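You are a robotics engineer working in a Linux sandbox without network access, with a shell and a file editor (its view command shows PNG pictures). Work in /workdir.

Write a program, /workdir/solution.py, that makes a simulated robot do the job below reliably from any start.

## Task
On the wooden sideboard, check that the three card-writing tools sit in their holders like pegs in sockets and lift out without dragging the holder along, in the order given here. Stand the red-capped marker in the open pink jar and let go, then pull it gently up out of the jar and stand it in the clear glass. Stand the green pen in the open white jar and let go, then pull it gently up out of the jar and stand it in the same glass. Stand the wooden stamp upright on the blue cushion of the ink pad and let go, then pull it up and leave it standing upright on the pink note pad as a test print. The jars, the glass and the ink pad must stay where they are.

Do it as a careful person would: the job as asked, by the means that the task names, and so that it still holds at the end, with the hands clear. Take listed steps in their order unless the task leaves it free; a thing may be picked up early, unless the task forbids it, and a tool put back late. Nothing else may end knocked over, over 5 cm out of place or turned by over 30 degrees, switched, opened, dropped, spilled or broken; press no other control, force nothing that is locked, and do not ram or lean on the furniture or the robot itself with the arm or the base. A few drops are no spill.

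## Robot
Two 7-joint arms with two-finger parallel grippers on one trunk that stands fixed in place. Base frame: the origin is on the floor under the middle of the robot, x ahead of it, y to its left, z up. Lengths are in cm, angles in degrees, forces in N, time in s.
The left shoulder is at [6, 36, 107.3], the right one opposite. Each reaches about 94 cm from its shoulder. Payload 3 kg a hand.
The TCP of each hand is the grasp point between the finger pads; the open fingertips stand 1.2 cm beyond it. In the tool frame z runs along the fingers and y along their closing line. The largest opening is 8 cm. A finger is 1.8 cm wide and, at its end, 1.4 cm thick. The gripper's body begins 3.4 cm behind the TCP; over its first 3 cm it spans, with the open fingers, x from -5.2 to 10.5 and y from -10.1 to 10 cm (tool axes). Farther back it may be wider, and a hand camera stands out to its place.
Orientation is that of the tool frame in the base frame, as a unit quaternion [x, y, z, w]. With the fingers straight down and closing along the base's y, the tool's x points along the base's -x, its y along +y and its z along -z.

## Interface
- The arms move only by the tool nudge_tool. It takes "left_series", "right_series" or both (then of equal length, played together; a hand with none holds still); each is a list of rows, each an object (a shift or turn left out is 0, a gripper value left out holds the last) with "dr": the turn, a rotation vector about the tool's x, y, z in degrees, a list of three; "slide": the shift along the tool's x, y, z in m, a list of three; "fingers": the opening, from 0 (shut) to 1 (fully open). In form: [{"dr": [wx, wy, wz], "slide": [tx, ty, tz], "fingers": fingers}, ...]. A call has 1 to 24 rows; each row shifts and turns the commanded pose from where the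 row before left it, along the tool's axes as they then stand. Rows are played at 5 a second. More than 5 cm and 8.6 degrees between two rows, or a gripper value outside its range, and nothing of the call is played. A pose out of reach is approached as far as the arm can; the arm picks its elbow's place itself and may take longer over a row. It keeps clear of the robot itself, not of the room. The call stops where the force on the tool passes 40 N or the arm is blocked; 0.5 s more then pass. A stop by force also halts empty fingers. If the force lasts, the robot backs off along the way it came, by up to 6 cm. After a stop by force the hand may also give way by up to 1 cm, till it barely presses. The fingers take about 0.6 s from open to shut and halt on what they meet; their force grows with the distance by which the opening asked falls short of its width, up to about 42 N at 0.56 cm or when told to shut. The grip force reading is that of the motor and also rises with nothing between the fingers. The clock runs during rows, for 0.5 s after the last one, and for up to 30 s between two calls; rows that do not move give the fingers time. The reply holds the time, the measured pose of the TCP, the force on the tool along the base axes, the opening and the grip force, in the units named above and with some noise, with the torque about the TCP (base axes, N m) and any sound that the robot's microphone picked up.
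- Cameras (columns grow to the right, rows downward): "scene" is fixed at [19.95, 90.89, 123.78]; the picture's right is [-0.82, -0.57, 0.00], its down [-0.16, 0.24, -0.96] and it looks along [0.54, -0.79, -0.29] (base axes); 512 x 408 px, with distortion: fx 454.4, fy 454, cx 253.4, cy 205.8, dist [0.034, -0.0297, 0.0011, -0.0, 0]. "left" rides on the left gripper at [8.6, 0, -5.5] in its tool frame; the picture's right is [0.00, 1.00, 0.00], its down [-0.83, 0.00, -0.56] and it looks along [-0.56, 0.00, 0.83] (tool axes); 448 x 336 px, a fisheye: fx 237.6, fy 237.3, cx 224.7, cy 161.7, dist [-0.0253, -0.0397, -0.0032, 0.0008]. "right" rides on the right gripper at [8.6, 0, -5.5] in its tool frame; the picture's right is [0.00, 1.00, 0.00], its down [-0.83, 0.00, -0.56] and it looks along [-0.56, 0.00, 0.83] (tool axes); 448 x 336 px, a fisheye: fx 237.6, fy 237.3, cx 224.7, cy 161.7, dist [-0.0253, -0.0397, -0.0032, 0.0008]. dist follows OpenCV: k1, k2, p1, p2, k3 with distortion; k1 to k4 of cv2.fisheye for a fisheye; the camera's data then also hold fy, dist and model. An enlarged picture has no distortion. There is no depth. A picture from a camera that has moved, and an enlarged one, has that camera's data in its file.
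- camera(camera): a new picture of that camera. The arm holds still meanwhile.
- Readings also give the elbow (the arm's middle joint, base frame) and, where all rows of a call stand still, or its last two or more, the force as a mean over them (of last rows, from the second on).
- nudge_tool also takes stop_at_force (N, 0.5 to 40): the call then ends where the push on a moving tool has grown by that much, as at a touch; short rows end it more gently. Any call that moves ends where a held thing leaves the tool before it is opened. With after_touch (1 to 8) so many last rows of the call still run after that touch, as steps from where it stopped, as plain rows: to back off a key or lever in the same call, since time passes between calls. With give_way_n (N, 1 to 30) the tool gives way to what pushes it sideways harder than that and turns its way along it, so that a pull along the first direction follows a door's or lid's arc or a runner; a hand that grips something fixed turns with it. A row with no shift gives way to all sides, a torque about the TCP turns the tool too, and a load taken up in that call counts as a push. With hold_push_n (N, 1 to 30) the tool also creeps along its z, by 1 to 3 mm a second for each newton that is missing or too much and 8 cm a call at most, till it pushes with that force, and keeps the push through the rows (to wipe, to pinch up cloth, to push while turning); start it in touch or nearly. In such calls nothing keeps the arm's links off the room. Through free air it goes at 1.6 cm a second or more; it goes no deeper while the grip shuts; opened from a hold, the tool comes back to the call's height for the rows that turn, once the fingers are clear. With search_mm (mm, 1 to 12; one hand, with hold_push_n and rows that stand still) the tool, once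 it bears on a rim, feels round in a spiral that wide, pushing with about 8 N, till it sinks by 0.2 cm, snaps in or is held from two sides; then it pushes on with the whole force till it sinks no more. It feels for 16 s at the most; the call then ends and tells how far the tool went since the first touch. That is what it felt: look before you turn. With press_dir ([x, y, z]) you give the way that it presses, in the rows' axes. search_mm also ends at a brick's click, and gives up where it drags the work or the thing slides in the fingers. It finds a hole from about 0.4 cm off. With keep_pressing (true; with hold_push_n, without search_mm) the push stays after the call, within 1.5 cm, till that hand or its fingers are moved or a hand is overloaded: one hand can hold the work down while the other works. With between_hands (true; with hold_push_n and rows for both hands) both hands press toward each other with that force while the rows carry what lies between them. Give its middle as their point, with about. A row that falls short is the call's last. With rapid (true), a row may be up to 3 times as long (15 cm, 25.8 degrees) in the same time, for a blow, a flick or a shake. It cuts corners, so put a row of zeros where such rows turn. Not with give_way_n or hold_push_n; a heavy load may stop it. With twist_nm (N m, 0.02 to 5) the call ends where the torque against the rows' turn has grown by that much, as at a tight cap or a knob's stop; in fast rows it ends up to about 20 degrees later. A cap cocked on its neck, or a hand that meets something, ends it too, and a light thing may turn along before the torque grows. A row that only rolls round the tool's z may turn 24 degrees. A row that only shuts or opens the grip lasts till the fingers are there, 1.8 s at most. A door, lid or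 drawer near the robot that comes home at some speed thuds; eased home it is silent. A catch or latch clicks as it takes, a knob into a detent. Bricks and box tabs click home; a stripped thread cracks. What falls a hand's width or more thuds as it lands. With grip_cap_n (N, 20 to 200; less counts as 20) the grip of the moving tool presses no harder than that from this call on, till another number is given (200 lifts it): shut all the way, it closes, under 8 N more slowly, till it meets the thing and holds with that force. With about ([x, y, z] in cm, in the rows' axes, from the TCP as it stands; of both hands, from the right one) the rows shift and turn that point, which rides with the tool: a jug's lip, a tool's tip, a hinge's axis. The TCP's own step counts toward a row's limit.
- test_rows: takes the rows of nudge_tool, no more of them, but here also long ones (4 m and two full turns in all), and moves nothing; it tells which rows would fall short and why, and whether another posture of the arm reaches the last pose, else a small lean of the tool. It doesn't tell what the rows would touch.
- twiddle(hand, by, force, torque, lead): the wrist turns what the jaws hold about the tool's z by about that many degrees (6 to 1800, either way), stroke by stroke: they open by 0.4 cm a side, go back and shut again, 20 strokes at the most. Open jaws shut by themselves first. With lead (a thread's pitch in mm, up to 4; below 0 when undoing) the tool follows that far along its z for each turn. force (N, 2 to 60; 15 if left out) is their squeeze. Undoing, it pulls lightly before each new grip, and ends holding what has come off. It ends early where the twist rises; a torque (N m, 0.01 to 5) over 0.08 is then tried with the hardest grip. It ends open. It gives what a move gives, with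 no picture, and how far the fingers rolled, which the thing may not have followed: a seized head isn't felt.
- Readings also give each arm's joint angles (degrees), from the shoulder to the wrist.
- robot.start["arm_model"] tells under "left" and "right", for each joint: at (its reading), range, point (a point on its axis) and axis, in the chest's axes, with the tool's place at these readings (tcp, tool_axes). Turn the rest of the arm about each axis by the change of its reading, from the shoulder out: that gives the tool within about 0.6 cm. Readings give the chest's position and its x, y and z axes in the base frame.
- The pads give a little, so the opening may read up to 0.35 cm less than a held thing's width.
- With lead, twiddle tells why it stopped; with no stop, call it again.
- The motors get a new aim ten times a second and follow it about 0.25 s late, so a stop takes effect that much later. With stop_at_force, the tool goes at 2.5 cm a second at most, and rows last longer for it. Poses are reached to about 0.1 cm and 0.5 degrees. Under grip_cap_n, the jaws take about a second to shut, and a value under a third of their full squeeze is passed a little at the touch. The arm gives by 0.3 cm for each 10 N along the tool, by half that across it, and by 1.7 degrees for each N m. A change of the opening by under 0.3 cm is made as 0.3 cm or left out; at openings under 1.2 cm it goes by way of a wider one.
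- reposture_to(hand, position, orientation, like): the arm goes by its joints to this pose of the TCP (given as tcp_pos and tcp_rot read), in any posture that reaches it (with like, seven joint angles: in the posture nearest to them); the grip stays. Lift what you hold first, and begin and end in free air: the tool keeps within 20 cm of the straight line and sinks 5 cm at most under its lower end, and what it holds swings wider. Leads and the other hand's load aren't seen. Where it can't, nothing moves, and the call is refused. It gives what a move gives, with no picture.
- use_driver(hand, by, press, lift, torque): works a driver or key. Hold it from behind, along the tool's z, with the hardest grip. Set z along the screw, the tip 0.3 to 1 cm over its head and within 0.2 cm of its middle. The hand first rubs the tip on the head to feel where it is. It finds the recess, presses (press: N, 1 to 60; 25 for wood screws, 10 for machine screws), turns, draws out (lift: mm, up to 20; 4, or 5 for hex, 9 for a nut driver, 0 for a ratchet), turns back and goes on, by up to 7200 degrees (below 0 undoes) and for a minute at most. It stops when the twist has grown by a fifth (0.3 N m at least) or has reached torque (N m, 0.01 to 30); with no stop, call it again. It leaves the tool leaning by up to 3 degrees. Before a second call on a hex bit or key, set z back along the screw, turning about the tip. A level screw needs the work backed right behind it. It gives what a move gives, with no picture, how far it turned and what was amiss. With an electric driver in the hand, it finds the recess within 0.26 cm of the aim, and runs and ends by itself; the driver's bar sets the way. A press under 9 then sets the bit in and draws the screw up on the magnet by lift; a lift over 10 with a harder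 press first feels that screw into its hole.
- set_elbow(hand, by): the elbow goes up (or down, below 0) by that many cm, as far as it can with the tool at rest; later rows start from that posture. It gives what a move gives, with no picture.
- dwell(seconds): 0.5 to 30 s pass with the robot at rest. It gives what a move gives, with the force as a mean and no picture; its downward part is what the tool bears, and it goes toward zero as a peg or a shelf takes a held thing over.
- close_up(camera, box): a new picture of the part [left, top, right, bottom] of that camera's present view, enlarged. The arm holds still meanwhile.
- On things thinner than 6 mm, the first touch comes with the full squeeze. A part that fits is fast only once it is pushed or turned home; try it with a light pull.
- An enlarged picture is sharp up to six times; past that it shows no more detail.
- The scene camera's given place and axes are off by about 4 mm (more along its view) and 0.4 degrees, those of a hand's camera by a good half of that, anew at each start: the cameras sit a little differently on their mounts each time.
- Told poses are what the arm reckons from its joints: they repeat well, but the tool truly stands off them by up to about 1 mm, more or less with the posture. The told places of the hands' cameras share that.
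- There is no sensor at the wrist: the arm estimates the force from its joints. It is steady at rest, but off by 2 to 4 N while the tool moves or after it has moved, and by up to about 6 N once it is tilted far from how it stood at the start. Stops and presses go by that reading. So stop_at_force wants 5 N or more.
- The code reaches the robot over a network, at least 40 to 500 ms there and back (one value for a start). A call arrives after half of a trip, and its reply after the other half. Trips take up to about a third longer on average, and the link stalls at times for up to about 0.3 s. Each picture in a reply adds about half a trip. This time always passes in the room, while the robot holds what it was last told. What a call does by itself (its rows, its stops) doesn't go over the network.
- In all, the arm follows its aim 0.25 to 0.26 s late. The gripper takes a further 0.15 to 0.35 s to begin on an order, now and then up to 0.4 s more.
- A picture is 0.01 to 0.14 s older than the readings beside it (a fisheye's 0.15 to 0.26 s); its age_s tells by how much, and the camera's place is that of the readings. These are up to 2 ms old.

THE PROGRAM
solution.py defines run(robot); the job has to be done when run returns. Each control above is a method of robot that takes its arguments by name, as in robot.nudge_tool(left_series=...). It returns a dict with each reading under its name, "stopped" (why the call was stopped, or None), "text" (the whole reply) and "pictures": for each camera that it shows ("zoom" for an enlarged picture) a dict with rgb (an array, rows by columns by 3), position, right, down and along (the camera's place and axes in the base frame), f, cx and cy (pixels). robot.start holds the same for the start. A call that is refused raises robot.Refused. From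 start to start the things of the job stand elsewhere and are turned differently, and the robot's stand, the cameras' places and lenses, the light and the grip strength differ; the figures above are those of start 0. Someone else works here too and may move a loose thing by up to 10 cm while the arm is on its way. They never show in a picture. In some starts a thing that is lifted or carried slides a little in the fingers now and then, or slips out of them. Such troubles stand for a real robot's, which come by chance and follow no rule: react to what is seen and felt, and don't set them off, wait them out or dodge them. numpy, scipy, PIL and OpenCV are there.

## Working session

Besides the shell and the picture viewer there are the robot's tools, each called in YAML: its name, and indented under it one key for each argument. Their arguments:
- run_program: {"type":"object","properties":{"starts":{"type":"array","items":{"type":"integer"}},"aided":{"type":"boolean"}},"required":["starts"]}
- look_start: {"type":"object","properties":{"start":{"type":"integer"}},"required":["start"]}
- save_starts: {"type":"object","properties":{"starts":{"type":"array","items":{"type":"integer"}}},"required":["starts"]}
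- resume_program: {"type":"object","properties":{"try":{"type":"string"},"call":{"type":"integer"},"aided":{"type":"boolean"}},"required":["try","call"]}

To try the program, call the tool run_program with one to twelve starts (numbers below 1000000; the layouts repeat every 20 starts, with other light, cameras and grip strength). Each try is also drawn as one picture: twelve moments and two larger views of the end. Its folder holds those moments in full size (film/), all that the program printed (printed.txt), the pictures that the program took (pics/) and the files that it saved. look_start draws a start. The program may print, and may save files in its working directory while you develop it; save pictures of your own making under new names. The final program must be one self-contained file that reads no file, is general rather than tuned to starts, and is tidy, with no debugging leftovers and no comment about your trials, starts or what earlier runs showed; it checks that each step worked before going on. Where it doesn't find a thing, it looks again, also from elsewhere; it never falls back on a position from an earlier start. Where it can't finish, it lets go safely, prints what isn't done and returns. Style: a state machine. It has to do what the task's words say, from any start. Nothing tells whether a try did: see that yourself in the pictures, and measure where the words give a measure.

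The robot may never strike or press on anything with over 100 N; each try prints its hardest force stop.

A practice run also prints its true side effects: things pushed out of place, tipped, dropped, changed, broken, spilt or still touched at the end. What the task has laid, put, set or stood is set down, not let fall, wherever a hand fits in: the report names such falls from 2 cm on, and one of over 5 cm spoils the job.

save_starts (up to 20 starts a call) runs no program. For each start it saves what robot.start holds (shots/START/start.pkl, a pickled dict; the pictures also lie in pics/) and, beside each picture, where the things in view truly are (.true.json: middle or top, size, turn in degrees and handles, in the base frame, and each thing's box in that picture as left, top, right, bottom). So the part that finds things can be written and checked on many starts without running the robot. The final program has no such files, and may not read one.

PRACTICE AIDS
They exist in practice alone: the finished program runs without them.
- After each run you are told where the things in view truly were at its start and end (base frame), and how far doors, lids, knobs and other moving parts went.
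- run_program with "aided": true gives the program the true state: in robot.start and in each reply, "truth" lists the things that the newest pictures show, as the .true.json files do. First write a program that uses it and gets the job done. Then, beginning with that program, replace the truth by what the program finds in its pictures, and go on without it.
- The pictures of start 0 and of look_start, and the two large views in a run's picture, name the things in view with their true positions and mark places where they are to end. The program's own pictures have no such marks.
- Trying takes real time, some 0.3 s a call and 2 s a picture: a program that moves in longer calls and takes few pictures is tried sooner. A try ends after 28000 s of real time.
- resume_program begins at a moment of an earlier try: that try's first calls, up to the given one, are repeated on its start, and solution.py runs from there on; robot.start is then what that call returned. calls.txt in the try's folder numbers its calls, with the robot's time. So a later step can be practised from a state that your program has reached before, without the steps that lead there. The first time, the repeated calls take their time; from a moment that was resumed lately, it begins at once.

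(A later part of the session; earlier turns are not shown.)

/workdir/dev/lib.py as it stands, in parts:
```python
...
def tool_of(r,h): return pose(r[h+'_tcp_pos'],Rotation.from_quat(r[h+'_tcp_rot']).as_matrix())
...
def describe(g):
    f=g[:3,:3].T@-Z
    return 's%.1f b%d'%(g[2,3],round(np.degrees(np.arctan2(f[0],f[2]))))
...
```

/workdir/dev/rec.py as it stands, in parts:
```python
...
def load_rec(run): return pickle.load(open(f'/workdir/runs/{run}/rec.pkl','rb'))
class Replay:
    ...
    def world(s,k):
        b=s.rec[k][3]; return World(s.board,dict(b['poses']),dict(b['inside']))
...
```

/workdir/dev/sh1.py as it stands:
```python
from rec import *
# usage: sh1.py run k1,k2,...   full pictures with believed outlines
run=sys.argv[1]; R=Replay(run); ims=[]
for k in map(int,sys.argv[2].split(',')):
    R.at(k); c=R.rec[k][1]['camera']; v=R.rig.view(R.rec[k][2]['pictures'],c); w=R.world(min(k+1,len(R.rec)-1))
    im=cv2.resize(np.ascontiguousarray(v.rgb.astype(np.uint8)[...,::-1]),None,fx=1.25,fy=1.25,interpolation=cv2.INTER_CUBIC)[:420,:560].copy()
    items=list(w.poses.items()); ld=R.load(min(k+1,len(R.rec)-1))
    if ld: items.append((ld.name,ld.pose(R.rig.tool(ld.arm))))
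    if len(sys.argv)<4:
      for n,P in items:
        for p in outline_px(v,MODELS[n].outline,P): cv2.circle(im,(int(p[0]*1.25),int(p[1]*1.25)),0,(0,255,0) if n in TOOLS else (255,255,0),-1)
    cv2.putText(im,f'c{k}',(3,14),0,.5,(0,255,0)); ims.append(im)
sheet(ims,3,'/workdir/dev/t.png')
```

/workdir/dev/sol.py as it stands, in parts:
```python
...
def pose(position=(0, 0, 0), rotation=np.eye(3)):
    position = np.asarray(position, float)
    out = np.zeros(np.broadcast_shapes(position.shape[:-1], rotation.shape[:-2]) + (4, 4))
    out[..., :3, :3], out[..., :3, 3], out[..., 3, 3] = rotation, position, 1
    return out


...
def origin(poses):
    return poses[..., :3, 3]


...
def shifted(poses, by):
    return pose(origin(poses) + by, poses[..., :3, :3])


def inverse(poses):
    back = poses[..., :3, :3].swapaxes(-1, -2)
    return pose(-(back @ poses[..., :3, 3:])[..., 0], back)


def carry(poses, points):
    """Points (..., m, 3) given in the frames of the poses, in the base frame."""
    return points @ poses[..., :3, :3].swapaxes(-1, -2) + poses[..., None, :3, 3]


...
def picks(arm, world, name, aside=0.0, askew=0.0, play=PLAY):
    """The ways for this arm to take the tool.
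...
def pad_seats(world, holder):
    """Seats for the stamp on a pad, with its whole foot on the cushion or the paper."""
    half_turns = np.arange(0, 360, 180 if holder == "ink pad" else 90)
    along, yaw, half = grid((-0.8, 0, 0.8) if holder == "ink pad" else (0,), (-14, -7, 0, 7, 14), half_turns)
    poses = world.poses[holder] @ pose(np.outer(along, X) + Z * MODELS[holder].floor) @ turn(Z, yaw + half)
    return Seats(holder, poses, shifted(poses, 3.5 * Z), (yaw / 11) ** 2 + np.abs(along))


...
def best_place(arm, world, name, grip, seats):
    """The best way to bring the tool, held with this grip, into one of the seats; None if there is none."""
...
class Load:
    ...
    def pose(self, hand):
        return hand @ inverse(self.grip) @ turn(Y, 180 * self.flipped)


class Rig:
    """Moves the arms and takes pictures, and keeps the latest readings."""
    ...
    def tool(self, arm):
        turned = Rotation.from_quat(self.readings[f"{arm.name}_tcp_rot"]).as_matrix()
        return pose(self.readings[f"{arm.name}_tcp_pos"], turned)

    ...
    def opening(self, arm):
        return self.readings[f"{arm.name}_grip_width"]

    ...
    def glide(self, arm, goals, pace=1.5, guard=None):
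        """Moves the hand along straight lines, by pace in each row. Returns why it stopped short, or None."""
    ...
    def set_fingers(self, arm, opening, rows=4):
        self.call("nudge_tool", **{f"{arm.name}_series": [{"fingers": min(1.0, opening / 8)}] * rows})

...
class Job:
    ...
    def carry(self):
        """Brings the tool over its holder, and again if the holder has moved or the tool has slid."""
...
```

run_program:
  starts: [1,5,6,7,8,9,10,11,12,13,14,15]
  aided: true

```text
start 1: the program ran to its end; ended at 445 s after 196 calls; force stops 0; side effects: none; picture: runs/009_start1/film.png
truly, at the start (base frame, cm): marker pen middle [65.8, 32.5, 82.9], turned 68.0 degrees; empty salts jar middle [74.6, 37.5, 85.4], turned -151.0 degrees; water glass middle [91.3, 23.2, 86.6], turned -132.0 degrees; pen middle [65.2, 49.5, 82.5], turned 145.0 degrees; empty lotion jar middle [86.2, 49.0, 85.4], turned 136.0 degrees; rubber stamp middle [72.3, -2.0, 85.8], turned 176.0 degrees; ink pad top [77.2, 11.4, 83.4], turned 99.0 degrees; sticky notes middle [59.0, 17.9, 82.5], turned -86.0 degrees; ink pad middle [73.6, 10.8, 82.8], turned 99.0 degrees; narrow bubble mailer middle [75.4, -22.0, 82.3]
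truly, at the end (base frame, cm): marker pen middle [90.2, 22.9, 89.2], turned 29.0 degrees; empty salts jar middle [74.6, 37.5, 85.4], turned -150.0 degrees; water glass middle [91.3, 23.2, 86.6], turned -132.0 degrees; pen middle [90.3, 25.0, 90.3], turned -39.0 degrees; empty lotion jar middle [86.1, 49.2, 85.4], turned 138.0 degrees; rubber stamp middle [59.0, 18.2, 86.8], turned -174.0 degrees; ink pad top [77.2, 11.4, 83.4], turned 99.0 degrees; sticky notes middle [59.0, 17.9, 82.5], turned -86.0 degrees; ink pad middle [73.7, 10.8, 82.8], turned 99.0 degrees
truly, parts that move: top left sideboard drawer slides from 0 (shut) to 328 (open) mm: 0 at the start, 0 to 0 on the way, 0 at the end; middle left sideboard drawer slides from 0 (shut) to 328 (open) mm: 0 at the start, 0 to 0 on the way, 0 at the end
The marker stands in the pink jar.
The marker stands in the glass.
The pen stands in the white jar.
The pen stands in the glass.
The stamp stands on the ink pad.
The stamp stands on the note pad.

start 5: the program ran to its end; ended at 443 s after 241 calls; force stops 0; side effects: stamp tipped; picture: runs/009_start5/film.png
truly, at the start (base frame, cm): marker pen middle [64.6, 15.3, 82.9], turned 107.0 degrees; empty salts jar middle [93.6, 9.3, 85.4], turned -95.0 degrees; water glass middle [76.9, 41.8, 86.6], turned -16.0 degrees; pen middle [56.6, 20.1, 82.5], turned -74.0 degrees; empty lotion jar middle [79.6, 20.3, 85.4], turned 109.0 degrees; rubber stamp middle [67.6, -12.6, 85.8], turned -65.0 degrees; ink pad top [82.3, 5.5, 83.4], turned -180.0 degrees; sticky notes middle [60.7, -0.5, 82.5], turned 143.0 degrees; ink pad middle [82.3, 1.9, 82.8], turned -180.0 degrees; narrow bubble mailer middle [75.4, -27.0, 82.3]
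truly, at the end (base frame, cm): marker pen middle [77.0, 40.5, 89.2], turned -59.0 degrees; empty salts jar middle [93.6, 9.3, 85.4], turned -95.0 degrees; water glass middle [76.9, 41.8, 86.6], turned -16.0 degrees; pen middle [75.5, 43.0, 89.1], turned 11.0 degrees; empty lotion jar middle [79.5, 20.3, 85.4], turned 109.0 degrees; rubber stamp middle [72.9, 8.1, 83.4], turned -44.0 degrees; ink pad top [83.1, 5.3, 83.4], turned -176.0 degrees; sticky notes middle [60.7, -0.5, 82.5], turned 143.0 degrees; ink pad middle [83.3, 1.7, 82.8], turned -176.0 degrees
truly, parts that move: top left sideboard drawer slides from 0 (shut) to 328 (open) mm: 0 at the start, 0 to 0 on the way, 0 at the end
The marker stands in the pink jar.
The marker stands in the glass.
The pen stands in the white jar.
The pen stands in the glass.
The stamp stands on the ink pad.
carry: the left arm was stopped on its way (stopped (left hand): the held thing left the tool; the commanded pose is now the measured one)
choose: there is no way to take the stamp
choose: there is no way to take the stamp
choose: there is no way to take the stamp
choose: there is no way to take the stamp
choose: there is no way to take the stamp
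The stamp isn't where it was.
choose: there is no way to take the stamp
choose: there is no way to take the stamp
Not done: the stamp into or onto the note pad.

start 6: the program ran to its end; ended at 392 s after 216 calls; force stops 0; side effects: none; picture: runs/009_start6/film.png
truly, at the start (base frame, cm): marker pen middle [60.2, 33.1, 82.9], turned -75.0 degrees; empty salts jar middle [94.3, 36.5, 85.4], turned -58.0 degrees; water glass middle [91.7, 17.5, 86.6], turned 166.0 degrees; pen middle [74.1, 47.1, 82.5], turned 139.0 degrees; empty lotion jar middle [87.3, 27.1, 85.4], turned 6.0 degrees; rubber stamp middle [77.3, -9.9, 85.8], turned 103.0 degrees; ink pad top [90.1, 0.0, 83.4], turned -80.0 degrees; sticky notes middle [73.4, 15.2, 82.5], turned 135.0 degrees; ink pad middle [93.7, 0.6, 82.8], turned -80.0 degrees; narrow bubble mailer middle [80.4, -27.0, 82.3]
truly, at the end (base frame, cm): marker pen middle [92.1, 16.2, 89.3], turned -108.0 degrees; empty salts jar middle [94.3, 36.4, 85.4], turned -59.0 degrees; water glass middle [91.7, 17.5, 86.6], turned 166.0 degrees; pen middle [89.2, 18.8, 90.2], turned 150.0 degrees; empty lotion jar middle [87.4, 27.1, 85.4], turned 7.0 degrees; rubber stamp middle [73.4, 15.2, 86.8], turned 47.0 degrees; ink pad top [90.2, 0.0, 83.4], turned -80.0 degrees; sticky notes middle [73.4, 15.2, 82.5], turned 135.0 degrees; ink pad middle [93.7, 0.6, 82.8], turned -80.0 degrees
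truly, parts that move: top left sideboard drawer slides from 0 (shut) to 328 (open) mm: 0 at the start, 0 to 0 on the way, 0 at the end
The marker stands in the pink jar.
The marker stands in the glass.
grasp: the hand met something on its way to the pen
The pen stands in the white jar.
The pen stands in the glass.
The stamp stands on the ink pad.
The stamp stands on the note pad.

start 7: the program ran to its end; ended at 402 s after 203 calls; force stops 0; side effects: none; picture: runs/009_start7/film.png
truly, at the start (base frame, cm): marker pen middle [57.6, 12.9, 82.9], turned 96.0 degrees; empty salts jar middle [65.0, 12.9, 85.4], turned -18.0 degrees; water glass middle [85.4, 39.3, 86.6], turned 55.0 degrees; pen middle [56.6, 41.6, 82.5], turned -84.0 degrees; empty lotion jar middle [70.9, 43.7, 85.4], turned 99.0 degrees; rubber stamp middle [56.2, -35.8, 85.8], turned -8.0 degrees; ink pad top [78.8, -1.6, 83.4], turned 76.0 degrees; sticky notes middle [56.5, -9.1, 82.5], turned -107.0 degrees; ink pad middle [75.3, -0.7, 82.8], turned 76.0 degrees; narrow bubble mailer middle [75.4, -27.0, 82.3]
truly, at the end (base frame, cm): marker pen middle [84.7, 38.3, 89.1], turned -121.0 degrees; empty salts jar middle [65.0, 12.9, 85.4], turned -18.0 degrees; water glass middle [85.4, 39.3, 86.6], turned 55.0 degrees; pen middle [86.3, 40.8, 89.0], turned -78.0 degrees; empty lotion jar middle [70.8, 43.4, 85.4], turned 100.0 degrees; rubber stamp middle [56.5, -9.2, 86.8], turned -22.0 degrees; ink pad top [78.8, -1.6, 83.4], turned 76.0 degrees; sticky notes middle [56.5, -9.1, 82.5], turned -107.0 degrees; ink pad middle [75.3, -0.8, 82.8], turned 76.0 degrees
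truly, parts that move: top left sideboard drawer slides from 0 (shut) to 328 (open) mm: 0 at the start, 0 to 0 on the way, 0 at the end; top middle sideboard drawer slides from 0 (shut) to 328 (open) mm: 0 at the start, 0 to 0 on the way, 0 at the end
The marker stands in the pink jar.
The marker stands in the glass.
The pen stands in the white jar.
The pen stands in the glass.
The stamp stands on the ink pad.
The stamp stands on the note pad.

start 8: the program ran to its end; ended at 374 s after 200 calls; force stops 0; side effects: none; picture: runs/009_start8/film.png
truly, at the start (base frame, cm): marker pen middle [54.4, 28.7, 82.9], turned 92.0 degrees; empty salts jar middle [83.0, 48.3, 85.4], turned -5.0 degrees; water glass middle [87.8, 21.1, 86.6], turned 96.0 degrees; pen middle [59.5, 43.5, 82.5], turned 32.0 degrees; empty lotion jar middle [76.8, 35.5, 85.4], turned -5.0 degrees; rubber stamp middle [57.2, 3.2, 85.8], turned 122.0 degrees; ink pad top [78.5, -4.4, 83.4], turned -46.0 degrees; sticky notes middle [76.1, 24.1, 82.5], turned -103.0 degrees; ink pad middle [81.1, -1.9, 82.8], turned -46.0 degrees; narrow bubble mailer middle [75.4, -27.0, 82.3]
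truly, at the end (base frame, cm): marker pen middle [88.1, 20.0, 89.2], turned -88.0 degrees; empty salts jar middle [82.9, 48.1, 85.4], turned -5.0 degrees; water glass middle [87.8, 21.1, 86.6], turned 96.0 degrees; pen middle [88.5, 23.1, 89.1], turned -162.0 degrees; empty lotion jar middle [76.6, 35.5, 85.4], turned -4.0 degrees; rubber stamp middle [76.4, 24.2, 86.8], turned 163.0 degrees; ink pad top [78.5, -4.4, 83.4], turned -46.0 degrees; sticky notes middle [76.1, 24.1, 82.5], turned -103.0 degrees; ink pad middle [81.0, -1.9, 82.8], turned -46.0 degrees
truly, parts that move: top left sideboard drawer slides from 0 (shut) to 328 (open) mm: 0 at the start, 0 to 0 on the way, 0 at the end
The marker stands in the pink jar.
The marker stands in the glass.
The pen stands in the white jar.
The pen stands in the glass.
The stamp stands on the ink pad.
The stamp stands on the note pad.

start 9: the program ran to its end; ended at 497 s after 227 calls; force stops 0; side effects: none; picture: runs/009_start9/film.png
truly, at the start (base frame, cm): marker pen middle [57.7, 29.9, 82.9], turned -118.0 degrees; empty salts jar middle [66.4, 25.8, 85.4], turned -174.0 degrees; water glass middle [82.6, 26.3, 86.6], turned 79.0 degrees; pen middle [79.6, 52.7, 82.5], turned -51.0 degrees; empty lotion jar middle [66.8, 44.4, 85.4], turned -120.0 degrees; rubber stamp middle [77.2, -6.0, 85.8], turned 15.0 degrees; ink pad top [83.0, 12.3, 83.4], turned -121.0 degrees; sticky notes middle [60.3, 4.4, 82.5], turned -162.0 degrees; ink pad middle [86.1, 10.4, 82.8], turned -121.0 degrees
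truly, at the end (base frame, cm): marker pen middle [83.2, 27.3, 89.1], turned 59.0 degrees; empty salts jar middle [66.4, 25.8, 85.4], turned -174.0 degrees; water glass middle [82.6, 26.3, 86.6], turned 79.0 degrees; pen middle [82.2, 24.7, 89.0], turned 33.0 degrees; empty lotion jar middle [66.6, 44.4, 85.4], turned -120.0 degrees; rubber stamp middle [60.2, 4.5, 86.8], turned 17.0 degrees; ink pad top [83.0, 12.2, 83.4], turned -120.0 degrees; sticky notes middle [60.3, 4.4, 82.5], turned -162.0 degrees; ink pad middle [86.1, 10.4, 82.8], turned -120.0 degrees
truly, parts that move: top left sideboard drawer slides from 0 (shut) to 328 (open) mm: 0 at the start, 0 to 0 on the way, 0 at the end
The marker stands in the pink jar.
The marker stands in the glass.
The pen stands in the white jar.
The pen stands in the glass.
let_go: the left hand ended 3.5 cm and 0 degrees short (None)
The stamp stands on the ink pad.
The stamp stands on the note pad.

start 10: the program ran to its end; ended at 422 s after 222 calls; force stops 0; side effects: none; picture: runs/009_start10/film.png
truly, at the start (base frame, cm): marker pen middle [31.5, 50.5, 82.9], turned -37.0 degrees; empty salts jar middle [38.6, 55.7, 85.4], turned -36.0 degrees; water glass middle [34.6, 92.1, 86.6], turned 83.0 degrees; pen middle [21.8, 82.2, 82.5], turned 141.0 degrees; empty lotion jar middle [42.4, 80.2, 85.4], turned 139.0 degrees; rubber stamp middle [49.3, 46.0, 85.8], turned -155.0 degrees; ink pad top [61.4, 48.2, 83.4], turned -51.0 degrees; sticky notes middle [39.7, 41.1, 82.5], turned 42.0 degrees; ink pad middle [64.2, 50.5, 82.8], turned -51.0 degrees
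truly, at the end (base frame, cm): marker pen middle [33.5, 91.6, 89.1], turned -148.0 degrees; empty salts jar middle [38.6, 55.7, 85.4], turned -36.0 degrees; water glass middle [34.6, 92.1, 86.6], turned 83.0 degrees; pen middle [36.0, 93.0, 89.0], turned -101.0 degrees; empty lotion jar middle [42.5, 80.3, 85.4], turned 138.0 degrees; rubber stamp middle [39.9, 41.4, 86.8], turned 43.0 degrees; ink pad top [61.5, 48.0, 83.4], turned -50.0 degrees; sticky notes middle [39.7, 41.1, 82.5], turned 42.0 degrees; ink pad middle [64.3, 50.3, 82.8], turned -50.0 degrees
truly, parts that move: top left sideboard drawer slides from 0 (shut) to 328 (open) mm: 0 at the start, 0 to 0 on the way, 0 at the end
The marker stands in the pink jar.
The marker stands in the glass.
The pen stands in the white jar.
The pen stands in the glass.
The stamp stands on the ink pad.
lift: the left hand ended 4.9 cm and 0 degrees short (stopped in row 10 (left hand): the held thing left the tool; the commanded pose is now the measured one)
The stamp stands on the note pad.

start 11: the program ran to its end; ended at 442 s after 197 calls; force stops 0; side effects: none; picture: runs/009_start11/film.png
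truly, at the start (base frame, cm): marker pen middle [56.3, 35.0, 82.9], turned 109.0 degrees; empty salts jar middle [82.9, 40.7, 85.4], turned -28.0 degrees; water glass middle [92.6, 21.1, 86.6], turned 47.0 degrees; pen middle [75.5, 47.0, 82.5], turned 178.0 degrees; empty lotion jar middle [62.7, 48.0, 85.4], turned 132.0 degrees; rubber stamp middle [58.0, -9.4, 85.8], turned 42.0 degrees; ink pad top [76.1, 4.3, 83.4], turned -19.0 degrees; sticky notes middle [62.4, 16.8, 82.5], turned -40.0 degrees; ink pad middle [77.3, 7.7, 82.8], turned -19.0 degrees
truly, at the end (base frame, cm): marker pen middle [91.7, 21.7, 89.2], turned -27.0 degrees; empty salts jar middle [82.9, 40.7, 85.4], turned -27.0 degrees; water glass middle [92.6, 21.1, 86.6], turned 48.0 degrees; pen middle [93.8, 20.1, 89.4], turned 15.0 degrees; empty lotion jar middle [62.7, 48.1, 85.4], turned 132.0 degrees; rubber stamp middle [62.4, 16.6, 86.8], turned -38.0 degrees; ink pad top [76.0, 4.3, 83.4], turned -19.0 degrees; sticky notes middle [62.4, 16.8, 82.5], turned -40.0 degrees; ink pad middle [77.2, 7.7, 82.8], turned -19.0 degrees
truly, parts that move: top left sideboard drawer slides from 0 (shut) to 328 (open) mm: 0 at the start, 0 to 0 on the way, 0 at the end; middle left sideboard drawer slides from 0 (shut) to 328 (open) mm: 0 at the start, 0 to 0 on the way, 0 at the end; sideboard door turns from 0 (shut) to 108 (open) degrees: 0 at the start, 0 to 0 on the way, 0 at the end
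The marker stands in the pink jar.
The marker stands in the glass.
The pen stands in the white jar.
The pen stands in the glass.
The stamp stands on the ink pad.
The stamp stands on the note pad.

start 12: the program ran to its end; ended at 414 s after 221 calls; force stops 0; side effects: none; picture: runs/009_start12/film.png
truly, at the start (base frame, cm): marker pen middle [69.2, 36.6, 82.9], turned 51.0 degrees; empty salts jar middle [77.8, 18.1, 85.4], turned 75.0 degrees; water glass middle [87.0, 45.7, 86.6], turned -66.0 degrees; pen middle [59.0, 45.0, 82.5], turned 119.0 degrees; empty lotion jar middle [71.3, 50.4, 85.4], turned 164.0 degrees; rubber stamp middle [65.5, 5.1, 85.8], turned -8.0 degrees; ink pad top [83.0, 0.7, 83.4], turned 113.0 degrees; sticky notes middle [62.4, -10.8, 82.5], turned 10.0 degrees; ink pad middle [79.7, -0.7, 82.8], turned 113.0 degrees
truly, at the end (base frame, cm): marker pen middle [86.2, 44.9, 89.2], turned 58.0 degrees; empty salts jar middle [77.7, 18.0, 85.4], turned 75.0 degrees; water glass middle [87.0, 45.7, 86.6], turned -66.0 degrees; pen middle [87.2, 45.3, 89.7], turned -4.0 degrees; empty lotion jar middle [71.2, 50.3, 85.4], turned 164.0 degrees; rubber stamp middle [62.6, -10.7, 86.8], turned -172.0 degrees; ink pad top [83.0, 0.7, 83.4], turned 113.0 degrees; sticky notes middle [62.4, -10.8, 82.5], turned 10.0 degrees; ink pad middle [79.7, -0.7, 82.8], turned 113.0 degrees
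truly, parts that move: top left sideboard drawer slides from 0 (shut) to 328 (open) mm: 0 at the start, 0 to 0 on the way, 0 at the end; middle left sideboard drawer slides from 0 (shut) to 328 (open) mm: 0 at the start, 0 to 0 on the way, 0 at the end
The marker stands in the pink jar.
The marker stands in the glass.
The pen stands in the white jar.
The pen stands in the glass.
lift: the left hand ended 6.3 cm and 0 degrees short (stopped in row 6 (left hand): the held thing left the tool; the commanded pose is now the measured one)
The stamp stands on the ink pad.
The stamp stands on the note pad.

start 13: the program ran to its end; ended at 406 s after 219 calls; force stops 0; side effects: none; picture: runs/009_start13/film.png
truly, at the start (base frame, cm): marker pen middle [59.7, -27.2, 82.9], turned 43.0 degrees; empty salts jar middle [71.1, -41.8, 85.4], turned 127.0 degrees; water glass middle [97.4, -41.5, 86.6], turned 49.0 degrees; pen middle [75.9, -30.5, 82.5], turned 142.0 degrees; empty lotion jar middle [86.9, -30.8, 85.4], turned -76.0 degrees; rubber stamp middle [51.8, -69.0, 85.8], turned 30.0 degrees; ink pad top [66.5, -60.1, 83.4], turned 137.0 degrees; sticky notes middle [46.9, -48.6, 82.5], turned -27.0 degrees; ink pad middle [64.1, -62.8, 82.8], turned 137.0 degrees
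truly, at the end (base frame, cm): marker pen middle [96.2, -41.5, 89.2], turned 178.0 degrees; empty salts jar middle [70.8, -41.8, 85.4], turned 127.0 degrees; water glass middle [97.4, -41.5, 86.6], turned 49.0 degrees; pen middle [99.2, -41.7, 89.2], turned 45.0 degrees; empty lotion jar middle [86.9, -30.8, 85.4], turned -76.0 degrees; rubber stamp middle [46.3, -48.5, 86.8], turned -27.0 degrees; ink pad top [66.5, -60.1, 83.4], turned 137.0 degrees; sticky notes middle [46.9, -48.6, 82.5], turned -27.0 degrees; ink pad middle [64.1, -62.8, 82.8], turned 137.0 degrees; cream jar middle [33.6, 77.4, 78.5], turned -30.0 degrees
truly, parts that move: top left sideboard drawer slides from 0 (shut) to 328 (open) mm: 0 at the start, 0 to 0 on the way, 0 at the end; middle left sideboard drawer slides from 0 (shut) to 328 (open) mm: 0 at the start, 0 to 0 on the way, 0 at the end
The marker stands in the pink jar.
The marker stands in the glass.
The pen stands in the white jar.
The pen stands in the glass.
lift: the right hand ended 4.8 cm and 0 degrees short (stopped in row 9 (right hand): the held thing left the tool; the commanded pose is now the measured one)
The stamp stands on the ink pad.
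The stamp stands on the note pad.

start 14: the program ran to its end; ended at 355 s after 198 calls; force stops 0; side effects: none; picture: runs/009_start14/film.png
truly, at the start (base frame, cm): marker pen middle [55.4, 18.8, 82.9], turned 78.0 degrees; empty salts jar middle [71.3, 20.7, 85.4], turned 109.0 degrees; water glass middle [82.5, 18.4, 86.6], turned 161.0 degrees; pen middle [60.4, 46.5, 82.5], turned -78.0 degrees; empty lotion jar middle [90.7, 41.7, 85.4], turned -32.0 degrees; rubber stamp middle [66.4, 9.8, 85.8], turned 26.0 degrees; ink pad top [80.7, -8.0, 83.4], turned -19.0 degrees; sticky notes middle [63.9, -9.0, 82.5], turned 105.0 degrees; ink pad middle [81.9, -4.6, 82.8], turned -19.0 degrees; narrow bubble mailer middle [75.4, -27.0, 82.3]
truly, at the end (base frame, cm): marker pen middle [82.4, 17.3, 89.2], turned -97.0 degrees; empty salts jar middle [71.3, 20.7, 85.4], turned 109.0 degrees; water glass middle [82.5, 18.4, 86.6], turned 161.0 degrees; pen middle [81.2, 17.7, 89.9], turned 132.0 degrees; empty lotion jar middle [90.8, 41.8, 85.4], turned -32.0 degrees; rubber stamp middle [63.9, -9.2, 86.8], turned -75.0 degrees; ink pad top [80.8, -8.1, 83.4], turned -19.0 degrees; sticky notes middle [63.9, -9.0, 82.5], turned 105.0 degrees; ink pad middle [81.9, -4.6, 82.8], turned -19.0 degrees
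truly, parts that move: top left sideboard drawer slides from 0 (shut) to 328 (open) mm: 0 at the start, 0 to 0 on the way, 0 at the end
The marker stands in the pink jar.
The marker stands in the glass.
The pen stands in the white jar.
The pen stands in the glass.
The stamp stands on the ink pad.
The stamp stands on the note pad.

start 15: the program ran to its end; ended at 421 s after 211 calls; force stops 0; side effects: none; picture: runs/009_start15/film.png
truly, at the start (base frame, cm): marker pen middle [56.2, 28.9, 82.9], turned 84.0 degrees; empty salts jar middle [77.9, 35.1, 85.4], turned 55.0 degrees; water glass middle [89.2, 49.6, 86.6], turned 156.0 degrees; pen middle [75.5, 51.7, 82.5], turned -49.0 degrees; empty lotion jar middle [88.5, 30.0, 85.4], turned 152.0 degrees; rubber stamp middle [55.5, -22.5, 85.8], turned 46.0 degrees; ink pad top [86.2, 15.5, 83.4], turned 163.0 degrees; sticky notes middle [57.2, 13.8, 82.5], turned -129.0 degrees; ink pad middle [85.1, 12.0, 82.8], turned 163.0 degrees
truly, at the end (base frame, cm): marker pen middle [90.1, 47.9, 89.3], turned -109.0 degrees; empty salts jar middle [77.9, 34.9, 85.4], turned 56.0 degrees; water glass middle [89.2, 49.6, 86.6], turned 156.0 degrees; pen middle [88.1, 48.5, 88.9], turned 84.0 degrees; empty lotion jar middle [88.5, 30.1, 85.4], turned 152.0 degrees; rubber stamp middle [56.8, 13.8, 86.8], turned -44.0 degrees; ink pad top [86.4, 15.3, 83.4], turned 162.0 degrees; sticky notes middle [57.2, 13.8, 82.5], turned -129.0 degrees; ink pad middle [85.3, 11.9, 82.8], turned 162.0 degrees
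truly, parts that move: top left sideboard drawer slides from 0 (shut) to 328 (open) mm: 0 at the start, 0 to 0 on the way, 0 at the end; middle left sideboard drawer slides from 0 (shut) to 328 (open) mm: 0 at the start, 0 to 0 on the way, 0 at the end; top middle sideboard drawer slides from 0 (shut) to 328 (open) mm: 0 at the start, 0 to 0 on the way, 0 at the end
The marker stands in the pink jar.
The marker stands in the glass.
The pen stands in the white jar.
The pen stands in the glass.
The stamp stands on the ink pad.
The stamp stands on the note pad.
```

```bash
cd /workdir; python3 - <<'EOF'
import pickle,sys,numpy as np
sys.path.insert(0,'dev')
from rec import *
for s in (5,10,12,13,1,6):
    R=load_rec(f'009_start{s}'); print('start',s)
    on=[k for k,x in enumerate(R) if x[3] and x[3]['load'] and x[3]['load'][1]=='stamp']
    ks=sorted(set(on)|{k-1 for k in on}|{k+1 for k in on}); slip=[k for k in ks if 'left the tool' in (R[k][2].get('stopped') or '')]
    for k in ks:
        if slip and not slip[0]-5<=k<=slip[0]+1: continue
        if not slip and k>on[0]+4: break
        name,a,r,b=R[k]
        if name=='camera': continue
        h=(b['load'] or R[on[0]][3]['load'])[0]
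        if not b['load']: h=[x for x in('left','right') if x+'_series' in a][0] if name=='nudge_tool' else h
        t=[t for t in r.get('truth') or [] if t['name']=='rubber stamp']
        P=tool_of(r,h); loc=carry(inverse(P),np.array([t[0]['centre']]))[0].round(1) if t else ''
        print(' ',k,name[:5],'t %.1f'%r['clock'],'w',r[h+'_grip_width'],'F',r[h+'_gripper_force'],'tcp z %.1f'%P[2,3],'tool tilt %d'%np.degrees(np.arccos(-P[2,2])),'stamp in tool',loc,t and (t[0]['tilt'],t[0]['foot_top_z']),'SLIP' if k in slip else '')
EOF
```

```text
start 5
  169 nudge t 316.8 w 2.8 F 19.4 tcp z 89.5 tool tilt 24 stamp in tool [ 1.1 -0.   1.9] (1, [83.4, 91.2]) 
  170 nudge t 321.1 w 2.8 F 18.7 tcp z 98.5 tool tilt 24 stamp in tool [ 1.  -0.1  2. ] (1, [92.4, 100.2]) 
  173 repos t 324.7 w 2.8 F 19.2 tcp z 104.6 tool tilt 16 stamp in tool [ 1. -0.  2.] (8, [98.2, 106.7]) 
  174 repos t 326.5 w 2.24 F 0.1 tcp z 102.0 tool tilt 16 stamp in tool [13.7  1.3 14.8] (96, [81.4, 86.5]) SLIP
  175 nudge t 328.1 w 4.82 F 0.1 tcp z 102.1 tool tilt 16 stamp in tool [13.4  1.6 15.4] (89, [81.9, 85.0]) 
start 10
  178 nudge t 336.1 w 2.78 F 16.5 tcp z 90.4 tool tilt 25 stamp in tool [0.5 0.  3.2] (1, [83.4, 91.2]) 
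  179 nudge t 338.5 w 2.19 F 0.0 tcp z 94.5 tool tilt 25 stamp in tool [ 2.3 -0.2  7. ] (0, [83.4, 91.1]) SLIP
  180 nudge t 340.3 w 4.83 F 0.1 tcp z 94.5 tool tilt 25 stamp in tool [ 2.3 -0.2  7. ] (0, [83.4, 91.1]) 
start 12
  147 nudge t 280.8 w 2.77 F 22.7 tcp z 88.3 tool tilt 24 stamp in tool [ 0.6 -0.   2.4] (0, [82.0, 89.7]) 
  148 nudge t 282.4 w 2.18 F 0.0 tcp z 91.0 tool tilt 25 stamp in tool [ 7.4 -1.4  4.9] (89, [81.9, 85.0]) SLIP
  149 nudge t 284.2 w 4.88 F 0.0 tcp z 91.0 tool tilt 25 stamp in tool [ 7.4 -1.4  4.9] (89, [81.9, 85.0]) 
start 13
  146 nudge t 277.1 w 2.76 F 29.9 tcp z 88.4 tool tilt 0 stamp in tool [-0.  -0.   2.5] (1, [82.0, 89.8]) 
  147 nudge t 279.2 w 1.98 F 0.1 tcp z 92.5 tool tilt 0 stamp in tool [ 0.  -0.6  6.6] (0, [82.0, 89.7]) SLIP
  148 nudge t 280.8 w 4.89 F 0.1 tcp z 92.5 tool tilt 0 stamp in tool [ 0.  -0.5  6.7] (0, [82.0, 89.7]) 
start 1
  142 nudge t 329.1 w 2.72 F 23.3 tcp z 88.3 tool tilt 0 stamp in tool [-0.3 -0.   2.4] (0, [82.0, 89.7]) 
  143 nudge t 334.5 w 2.72 F 24.1 tcp z 97.4 tool tilt 0 stamp in tool [-0.3  0.   2.4] (0, [91.1, 98.8]) 
  146 repos t 339.6 w 2.72 F 23.8 tcp z 98.8 tool tilt 9 stamp in tool [-0.2  0.   2.4] (10, [92.0, 100.7]) 
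  147 repos t 342.0 w 2.72 F 23.8 tcp z 96.4 tool tilt 9 stamp in tool [-0.2 -0.1  2.5] (10, [89.7, 98.4]) 
start 6
  158 nudge t 295.7 w 2.74 F 20.4 tcp z 88.2 tool tilt 45 stamp in tool [1.5 0.1 1.8] (0, [82.0, 89.7]) 
  159 nudge t 299.8 w 2.74 F 20.6 tcp z 97.2 tool tilt 44 stamp in tool [1.5 0.  1.9] (0, [90.9, 98.6]) 
  162 repos t 302.1 w 2.74 F 20.7 tcp z 107.2 tool tilt 56 stamp in tool [1.6 0.  1.8] (12, [100.6, 109.3]) 
  163 repos t 303.4 w 2.74 F 20.2 tcp z 105.1 tool tilt 57 stamp in tool [1.5 0.1 1.9] (13, [98.5, 107.0]) 
```

```bash
cd /workdir; dev/lg 009_start5 196 241 150 | grep -v "note \(glass\|pen\|pink\|white\|marker\|note\)" | head -60
```

```text
 364.4 c196 note stamp score 0.94 seen 2.0 blur inf err [ 0.4 0.3 -0.3] dyaw 1 tilt 85/89
 364.4 c196 note stamp score 0.92 seen 2.0 blur 34 err [ 0.3 0.2 -0.1] dyaw 0 tilt 85/89
 364.4 c196 measured stamp True
 364.4 c196 !!! SETBACK CHOOSE there is no way to take the stamp
 364.4 c196 RECOVER ('stamp', 'note pad') cpu 76
 364.4 c196 CHOOSE ('stamp', 'note pad') cpu 76
 368.1 c198 measured note pad True
 369.6 c200 note stamp score 0.84 seen 1.0 blur inf err [ 0.3 0.1 -0.1] dyaw 1 tilt 85/89
 375.9 c203 note stamp score 0.96 seen 2.0 blur inf err [ 0.3 0.1 -0. ] dyaw 0 tilt 84/89
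 375.9 c203 note stamp score 0.96 seen 2.0 blur 34 err [ 0.3 0.1 -0. ] dyaw 0 tilt 84/89
 375.9 c203 measured stamp True
 375.9 c203 !!! SETBACK CHOOSE there is no way to take the stamp
 375.9 c203 RECOVER ('stamp', 'note pad') cpu 80
 375.9 c203 CHOOSE ('stamp', 'note pad') cpu 80
 379.9 c205 measured note pad True
 381.7 c207 note stamp score 1.13 seen 1.0 blur inf err [0.3 0.3 0.1] dyaw -1 tilt 89/89
 387.5 c210 note stamp score 0.93 seen 2.0 blur inf err [ 0.3 0.1 -0.1] dyaw 0 tilt 86/89
 387.5 c210 note stamp score 0.93 seen 2.0 blur 34 err [ 0.3 0.1 -0.1] dyaw 0 tilt 86/89
 387.5 c210 measured stamp True
 387.5 c210 !!! SETBACK CHOOSE there is no way to take the stamp
 387.5 c210 RECOVER ('stamp', 'note pad') cpu 83
 387.5 c210 CHOOSE ('stamp', 'note pad') cpu 83
 391.2 c212 measured note pad True
 392.7 c214 note stamp score 0.77 seen 1.0 blur inf err [-1.2 -1.2 2.4] dyaw -28 tilt 0/89
 392.7 c214 note stamp score 0.77 seen 1.0 blur 34 err [-1.2 -1.2 2.4] dyaw -28 tilt 0/89
 392.7 c214 measured stamp True
 392.7 c214 pick left s6.3 b0 cost 0.0 open 6.0 flip 0
 392.7 c214 APPROACH ('stamp', 'note pad') cpu 85
 401.3 c218 note ink pad score 0.81 seen 1.0 blur 26 err [-0.1 -0.3 0. ] dyaw 0
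 401.3 c218 CHOOSE ('stamp', 'note pad') cpu 86
 402.7 c220 note stamp score 1.09 seen 1.0 blur inf err [0.3 0.5 0.1] dyaw 0 tilt 89/89
 407.0 c222 note stamp score 1.01 seen 2.0 blur inf err [ 0.4 0.3 -0.2] dyaw 0 tilt 85/89
 407.0 c222 note stamp score 1.01 seen 2.0 blur 34 err [ 0.4 0.3 -0.2] dyaw 0 tilt 85/89
 407.0 c222 measured stamp True
 407.0 c222 !!! SETBACK CHOOSE there is no way to take the stamp
 407.0 c222 RECOVER ('stamp', 'note pad') cpu 89
 407.0 c222 CHOOSE ('stamp', 'note pad') cpu 89
 410.9 c224 measured note pad True
 412.4 c226 note stamp score 0.89 seen 1.0 blur inf err [0. 0.2 0.1] dyaw 0 tilt 89/89
 418.3 c229 note stamp score 0.90 seen 2.0 blur inf err [ 0.3 0.2 -0.8] dyaw 0 tilt 96/89
 418.3 c229 note stamp score 0.90 seen 2.0 blur 34 err [ 0.3 0.1 -0.8] dyaw 0 tilt 96/89
 418.3 c229 measured stamp True
 418.3 c229 !!! SETBACK CHOOSE there is no way to take the stamp
 418.3 c229 RECOVER ('stamp', 'note pad') cpu 92
 418.3 c229 CHOOSE ('stamp', 'note pad') cpu 92
 418.3 c229 REVIEW ('stamp', 'note pad') cpu 92
 428.1 c234 measured marker True
 436.8 c239 measured pen True
 436.8 c239 CHOOSE ('stamp', 'note pad') cpu 98
 436.8 c239 FINISH ('stamp', 'note pad') cpu 98
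 442.8 c241 END real 938 cpu 98
```

```bash
cd /workdir; grep -h "TRUTH.*moved [3-9]\|TRUTH.*moved [1-9][0-9]" runs/009_*/log.txt | cut -c1-130 | head -20; for s in 1 5 6 7 8 9 10 11 12 13 14 15; do echo -n "$s: "; grep -c "NEW" runs/009_start$s/log.txt; done | tr '\n' ' '; dev/lg 009_start10 168 178 150 | grep -v "note \(glass\|pen\|pink\|white\|marker\|note\)"
cat > dev/exp2.py <<'EOF'


def run(robot):
    rd=dict(robot.start); hand='right' if abs(rd['right_tcp_pos'][2]-90)<abs(rd['left_tcp_pos'][2]-90) else 'left'
    rig=Rig.__new__(Rig); rig.robot=robot; rig.readings=rd
    class A: name=hand
    arm=A()
    def stamp():
        return [t for t in rig.readings['truth'] if t['name']=='rubber stamp'][0]
    R0=rig.tool(arm)[:3,:3]
    rig.set_fingers(arm,6.0)
    for dz,dx,op in ((0,0,2.24),(0,0,2.24),(0,0,0),(0,0,0),(-.5,0,2.24),(-.5,0,0),(-.9,0,0),(-.5,.5,0),(0,.5,0),(0,.5,2.24),(.4,0,0),(.4,0,2.24),(0,.8,0),(.7,0,0)):
        t=stamp()
        if t['tilt']>10: print('toppled'); return
        g=pose(np.array(t['centre'])+Z*(2.45+dz)+dx*R0[:,0],R0)
        rig.glide(arm,[g],0.5); rig.glide(arm,[g],0.5); rig.set_fingers(arm,op,7)
        def show():
            t=stamp(); return 'w %.2f F %.0f %s t%d'%(rig.opening(arm),rig.readings[hand+'_gripper_force'],carry(inverse(rig.tool(arm)),np.array([t['centre']]))[0].round(1),t['tilt'])
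        a=show(); st=rig.glide(arm,[shifted(g,5*Z)],0.5,7); b=show()
        if not st: robot.dwell(seconds=3); rig.glide(arm,[shifted(g,.1*Z)],0.5,7)
        c=show(); print(dz,dx,op,'|',a,'|',b,'|',c,'SLIP' if st else '')
        rig.set_fingers(arm,6.0,6)
EOF
cat dev/sol.py dev/exp2.py > solution.py; sed -n 143,150p runs/009_start13/calls.txt | cut -c1-150
```

```text
 143.6 c77     TRUTH pen moved 7.4 [74.1 47.1 82.5] -> [77.9 40.7 82.5] yaw 139.0 138.0 tilt 0
1: 2 5: 4 6: 1 7: 1 8: 2 9: 4 10: 2 11: 1 12: 4 13: 1 14: 1 15: 4  313.0 c168 note stamp in ink pad score 0.86 seen 1.0 blur inf err [-0.2 -0.4 0.8] dyaw 0 tilt 0/0
 313.0 c168 note stamp in ink pad score 0.83 seen 1.0 blur 34 err [ 0. -0.6 0.8] dyaw 1 tilt 0/0
 313.0 c168 measured stamp True
 313.0 c168 CHOOSE ('stamp', 'ink pad') cpu 54
 318.6 c171 measured note pad True
 318.6 c171 pick left s6.3 b25 cost 0.1 open 6.0 flip 0
 318.6 c171 APPROACH ('stamp', 'note pad') cpu 56
 327.1 c175 note stamp in ink pad score 0.83 seen 1.0 blur 20 err [0.7 0.3 0.8] dyaw 1 tilt 0/0
 327.1 c175 GRASP ('stamp', 'note pad') cpu 56
 336.1 c178 width 2.78 plan err [0.6 0.5 0.6] dyaw 1 tilt 0/1
 336.1 c178 LIFT ('stamp', 'note pad') cpu 56
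143 268.9 s camera
144 272.4 s nudge_tool
145 274.8 s nudge_tool
146 277.1 s nudge_tool
147 279.2 s nudge_tool
148 280.8 s nudge_tool
149 284.7 s nudge_tool
150 286.2 s reposture_to
```

resume_program:
  try: "009_start13"
  call: 145
  aided: true

```text
start 13: the program ran to its end; ended at 496 s after 99 calls; force stops 0; side effects: none; picture: runs/010_start13/film.png
truly, at the start (base frame, cm): marker pen middle [59.7, -27.2, 82.9], turned 43.0 degrees; empty salts jar middle [71.1, -41.8, 85.4], turned 127.0 degrees; water glass middle [97.4, -41.5, 86.6], turned 49.0 degrees; pen middle [75.9, -30.5, 82.5], turned 142.0 degrees; empty lotion jar middle [86.9, -30.8, 85.4], turned -76.0 degrees; rubber stamp middle [51.8, -69.0, 85.8], turned 30.0 degrees; ink pad top [66.5, -60.1, 83.4], turned 137.0 degrees; sticky notes middle [46.9, -48.6, 82.5], turned -27.0 degrees; ink pad middle [64.1, -62.8, 82.8], turned 137.0 degrees
truly, at the end (base frame, cm): marker pen middle [96.2, -41.5, 89.2], turned 178.0 degrees; empty salts jar middle [70.8, -41.8, 85.4], turned 127.0 degrees; water glass middle [97.4, -41.5, 86.6], turned 49.0 degrees; pen middle [99.2, -41.7, 89.2], turned 45.0 degrees; empty lotion jar middle [86.9, -30.8, 85.4], turned -76.0 degrees; rubber stamp middle [51.5, -69.0, 85.8], turned 24.0 degrees; ink pad top [66.5, -60.1, 83.4], turned 137.0 degrees; sticky notes middle [46.9, -48.6, 82.5], turned -27.0 degrees; ink pad middle [64.1, -62.8, 82.8], turned 137.0 degrees; narrow bubble mailer middle [34.2, -79.4, 82.3]; cream jar middle [33.6, 77.4, 78.5], turned -30.0 degrees
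truly, parts that move: top left sideboard drawer slides from 0 (shut) to 328 (open) mm: 0 at the start, 0 to 0 on the way, 0 at the end; middle left sideboard drawer slides from 0 (shut) to 328 (open) mm: 0 at the start, 0 to 0 on the way, 0 at the end
0 0 2.24 | w 2.76 F 30 [-0.  -0.   2.3] t0 | w 2.68 F 23 [0.1 0.  3.6] t1 | w 2.68 F 24 [0.  0.  3.6] t1 
0 0 2.24 | w 2.73 F 23 [-0.  -0.   2.4] t0 | w 2.73 F 24 [-0.1  0.   2.3] t0 | w 2.73 F 24 [-0.  -0.   2.4] t0 
0 0 0 | w 2.73 F 39 [-0.1  0.   2.3] t0 | w 2.73 F 39 [-0.1  0.1  2.4] t1 | w 2.73 F 39 [-0.1  0.1  2.4] t1 
0 0 0 | w 2.70 F 40 [-0.   0.   2.4] t0 | w 2.70 F 39 [0.  0.  2.4] t0 | w 2.70 F 39 [-0.  -0.   2.4] t0 
-0.5 0 2.24 | w 2.73 F 31 [-0.2  0.   1.8] t0 | w 2.73 F 31 [-0.1  0.1  1.8] t0 | w 2.76 F 24 [-0.1  0.   1.9] t0 
-0.5 0 0 | w 2.73 F 39 [-0.  -0.   1.8] t1 | w 2.73 F 38 [-0.  -0.   1.8] t2 | w 2.73 F 39 [-0.  -0.   1.9] t2 
-0.9 0 0 | w 2.65 F 38 [-0.  -0.   1.4] t0 | w 2.65 F 38 [-0.  -0.   1.5] t0 | w 2.63 F 39 [-0.   0.   1.4] t0 
-0.5 0.5 0 | w 2.70 F 39 [-0.5  0.1  1.9] t0 | w 2.70 F 39 [-0.5  0.1  2. ] t0 | w 2.70 F 39 [-0.5  0.   1.9] t1 
0 0.5 0 | w 2.70 F 39 [-0.5  0.1  2.4] t0 | w 2.73 F 39 [-0.5  0.   2.8] t1 | w 2.73 F 39 [-0.5  0.1  2.9] t2 
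0 0.5 2.24 | w 2.76 F 30 [-0.6  0.   2.5] t0 | w 2.76 F 30 [-0.5  0.   2.5] t0 | w 2.76 F 30 [-0.6 -0.   2.4] t0 
0.4 0 0 | w 2.78 F 39 [ 0.1 -0.   2.8] t0 | w 2.78 F 39 [0.  0.  2.8] t0 | w 2.78 F 39 [0.1 0.1 2.9] t1 
0.4 0 2.24 | w 2.76 F 30 [ 0.1 -0.   2.8] t0 | w 2.76 F 30 [0.1 0.  2.8] t0 | w 2.76 F 31 [0.1 0.  2.8] t1 
0 0.8 0 | w 2.73 F 39 [-0.8 -0.   2.4] t1 | w 2.73 F 40 [-0.8  0.1  2.4] t0 | w 2.73 F 39 [-0.7  0.1  2.4] t0 
0.7 0 0 | w 2.70 F 39 [-0. -0.  3.] t1 | w 2.70 F 38 [0.  0.  3.1] t1 | w 2.70 F 39 [-0.  -0.   3.1] t1
```

```bash
cd /workdir; grep -h "NEW" runs/009_*/log.txt | sed 's/  */ /g; s/yaw[^|]*|/|/' | cut -c1-110 | head -30; cd dev; export OMP_NUM_THREADS=1; cat > d1.py <<'EOF'
from rec import *
import sol
R=Replay('009_start5'); w=R.world(197); arms=R.rig.arms
print(w.inside, origin(w.poses['stamp']), w.poses['stamp'][:3,:3].round(2))
for a in arms:
    ps=picks(a,w,'stamp'); print(a.name,len(ps),[(describe(p.grip),round(p.cost,1)) for p in ps[-6:]])
    for p in ps[-3:]:
        print(best_place(a,w,'stamp',p.grip,pad_seats(w,'note pad')))
EOF
python3 d1.py; python3 sh1.py 009_start5 196,203,214
```

```text
 343.8 c150 in hand w 2.72 s6.3 b0 err [-0.2 0.2 0. ] dya | NEW s6.1 b-1 err [0. 0.1 0.3] dyaw 0
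 388.1 c171 in hand w 2.75 s6.3 b0 err [ 0.1 -0. 0.4] dya | NEW s6.2 b-3 err [-0.1 0.2 0.5] dya
 297.8 c158 in hand w 2.81 s6.3 b0 err [-0.2 -0.2 -0.1] dya | NEW s5.8 b-4 err [ 0.2 -0.1 0.4] dya
 367.7 c194 in hand w 2.81 s6.3 b25 err [ 0.6 -0.4 0. ] dya | NEW s6.3 b22 err [ 0.1 -0.1 0. ] dya
 388.2 c172 in hand w 2.79 s6.3 b0 err [-0. -0.2 -0.1] dya | NEW s6.0 b4 err [-0.1 -0.2 0.2] dya
 50.7 c20 in hand w 1.6 s4.6 b60 err [ 0. 0.2 -0.1] | NEW s4.6 b66 err [0. 0.2 0.6] yaw 50
 225.7 c117 in hand w 1.05 s4.8 b25 err [ 0. -0.1 -0.4] | NEW s4.1 b23 err [ 0.2 -0.2 0.3] yaw
 325.2 c171 in hand w 2.81 s6.0 b-90 err [-0. 0. 0.5] dya | NEW s6.2 b-86 err [0.1 0.4 0.3] dyaw -
 368.1 c194 in hand w 2.77 s6.3 b25 err [ 0.1 0. -0.1] dya | NEW s6.0 b32 err [-0. 0. 0.1] dya
 219.8 c115 in hand w 0.86 s4.7 b45 err [-0.1 -0.1 -0.3] | NEW s4.7 b42 err [-0.2 0. -0.3] yaw
 307.3 c171 in hand w 2.75 s6.3 b25 err [ 0.1 -0.1 -0. ] dya | NEW s6.1 b28 err [ 0.1 -0.1 0.1] dya
 323.8 c159 in hand w 2.73 s6.3 b25 err [-0.4 -0.5 -0. ] dya | NEW s6.2 b28 err [-0.1 -0.2 0.1] dya
 330.8 c164 in hand w 2.73 s6.2 b28 err [0.3 0.1 0. ] d| NEW s6.1 b25 err [0.3 0. 0.1] dyaw 0
 370.7 c185 in hand w 2.75 s6.3 b25 err [ 0.2 0. -0.1] dya | NEW s6.0 b34 err [0.4 0.1 0.1] dyaw 4
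 382.0 c191 in hand w 2.75 s6.0 b34 err [-0.5 -0.1 0.1] dya | NEW s6.0 b30 err [-0.1 -0.2 0.1] dya
 161.2 c82 in hand w 1.14 s4.6 b60 err [ 0.1 -0.1 -0. ] | NEW s4.3 b64 err [ 0.2 0.2 -0. ] yaw
 223.7 c119 in hand w 0.92 s4.7 b45 err [-0.1 0.4 0.4] | NEW s5.2 b42 err [ 0. -0.4 0. ] yaw
 282.6 c151 in hand w 2.76 s6.3 b25 err [ 0. 0.5 -0.1] dya | NEW s6.5 b24 err [ 0.2 -0. -0.3] dya
 321.1 c172 in hand w 2.8 s6.3 b25 err [ 0.2 -0.1 -0.2] dya | NEW s6.1 b29 err [ 0.2 -0. -0. ] dya
 344.4 c189 in hand w 2.8 s6.2 b52 err [-0.6 0.1 -0.1] dya | NEW s6.0 b51 err [-0. 0. 0.1] dya
 348.8 c176 in hand w 2.76 s6.3 b25 err [ 0.2 -0.1 -0. ] dya | NEW s6.2 b35 err [ 0.4 -0.2 -0.1] dya
 290.1 c150 in hand w 2.75 s6.3 b25 err [ 0.1 0.2 -0. ] dya | NEW s6.5 b26 err [ 0.1 -0.1 -0.2] dya
 336.9 c180 in hand w 2.79 s6.3 b25 err [ 0.2 -0. -0.2] dya | NEW s5.6 b25 err [-0.3 -0. 0.4] dya
 258.8 c113 in hand w 1.09 s4.8 b25 err [-0. -0. -0.3] | NEW s4.2 b26 err [ 0. -0.1 0.4] yaw
 326.3 c145 in hand w 2.79 s6.3 b25 err [-0.2 -0. 0.1] dya | NEW s6.0 b27 err [0. 0. 0.3] dyaw 0
 333.1 c150 in hand w 2.79 s6.0 b27 err [0. 0.1 0.2] d| NEW s6.2 b25 err [0.2 0.3 0. ] dyaw -
 396.6 c181 in hand w 2.81 s6.3 b25 err [0.3 0.3 0.1] d| NEW s6.5 b28 err [ 0.2 0.5 -0.1] dya
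{'pink jar': None, 'white jar': None, 'glass': None, 'ink pad': None, 'note pad': None, 'marker': 'glass', 'pen': 'glass', 'stamp': None} [70.51635045  5.50730351 82.99024856] [[ 0.72  0.02  0.69]
 [-0.69  0.09  0.72]
 [-0.04 -1.    0.08]]
left 0 []
right 0 []
```

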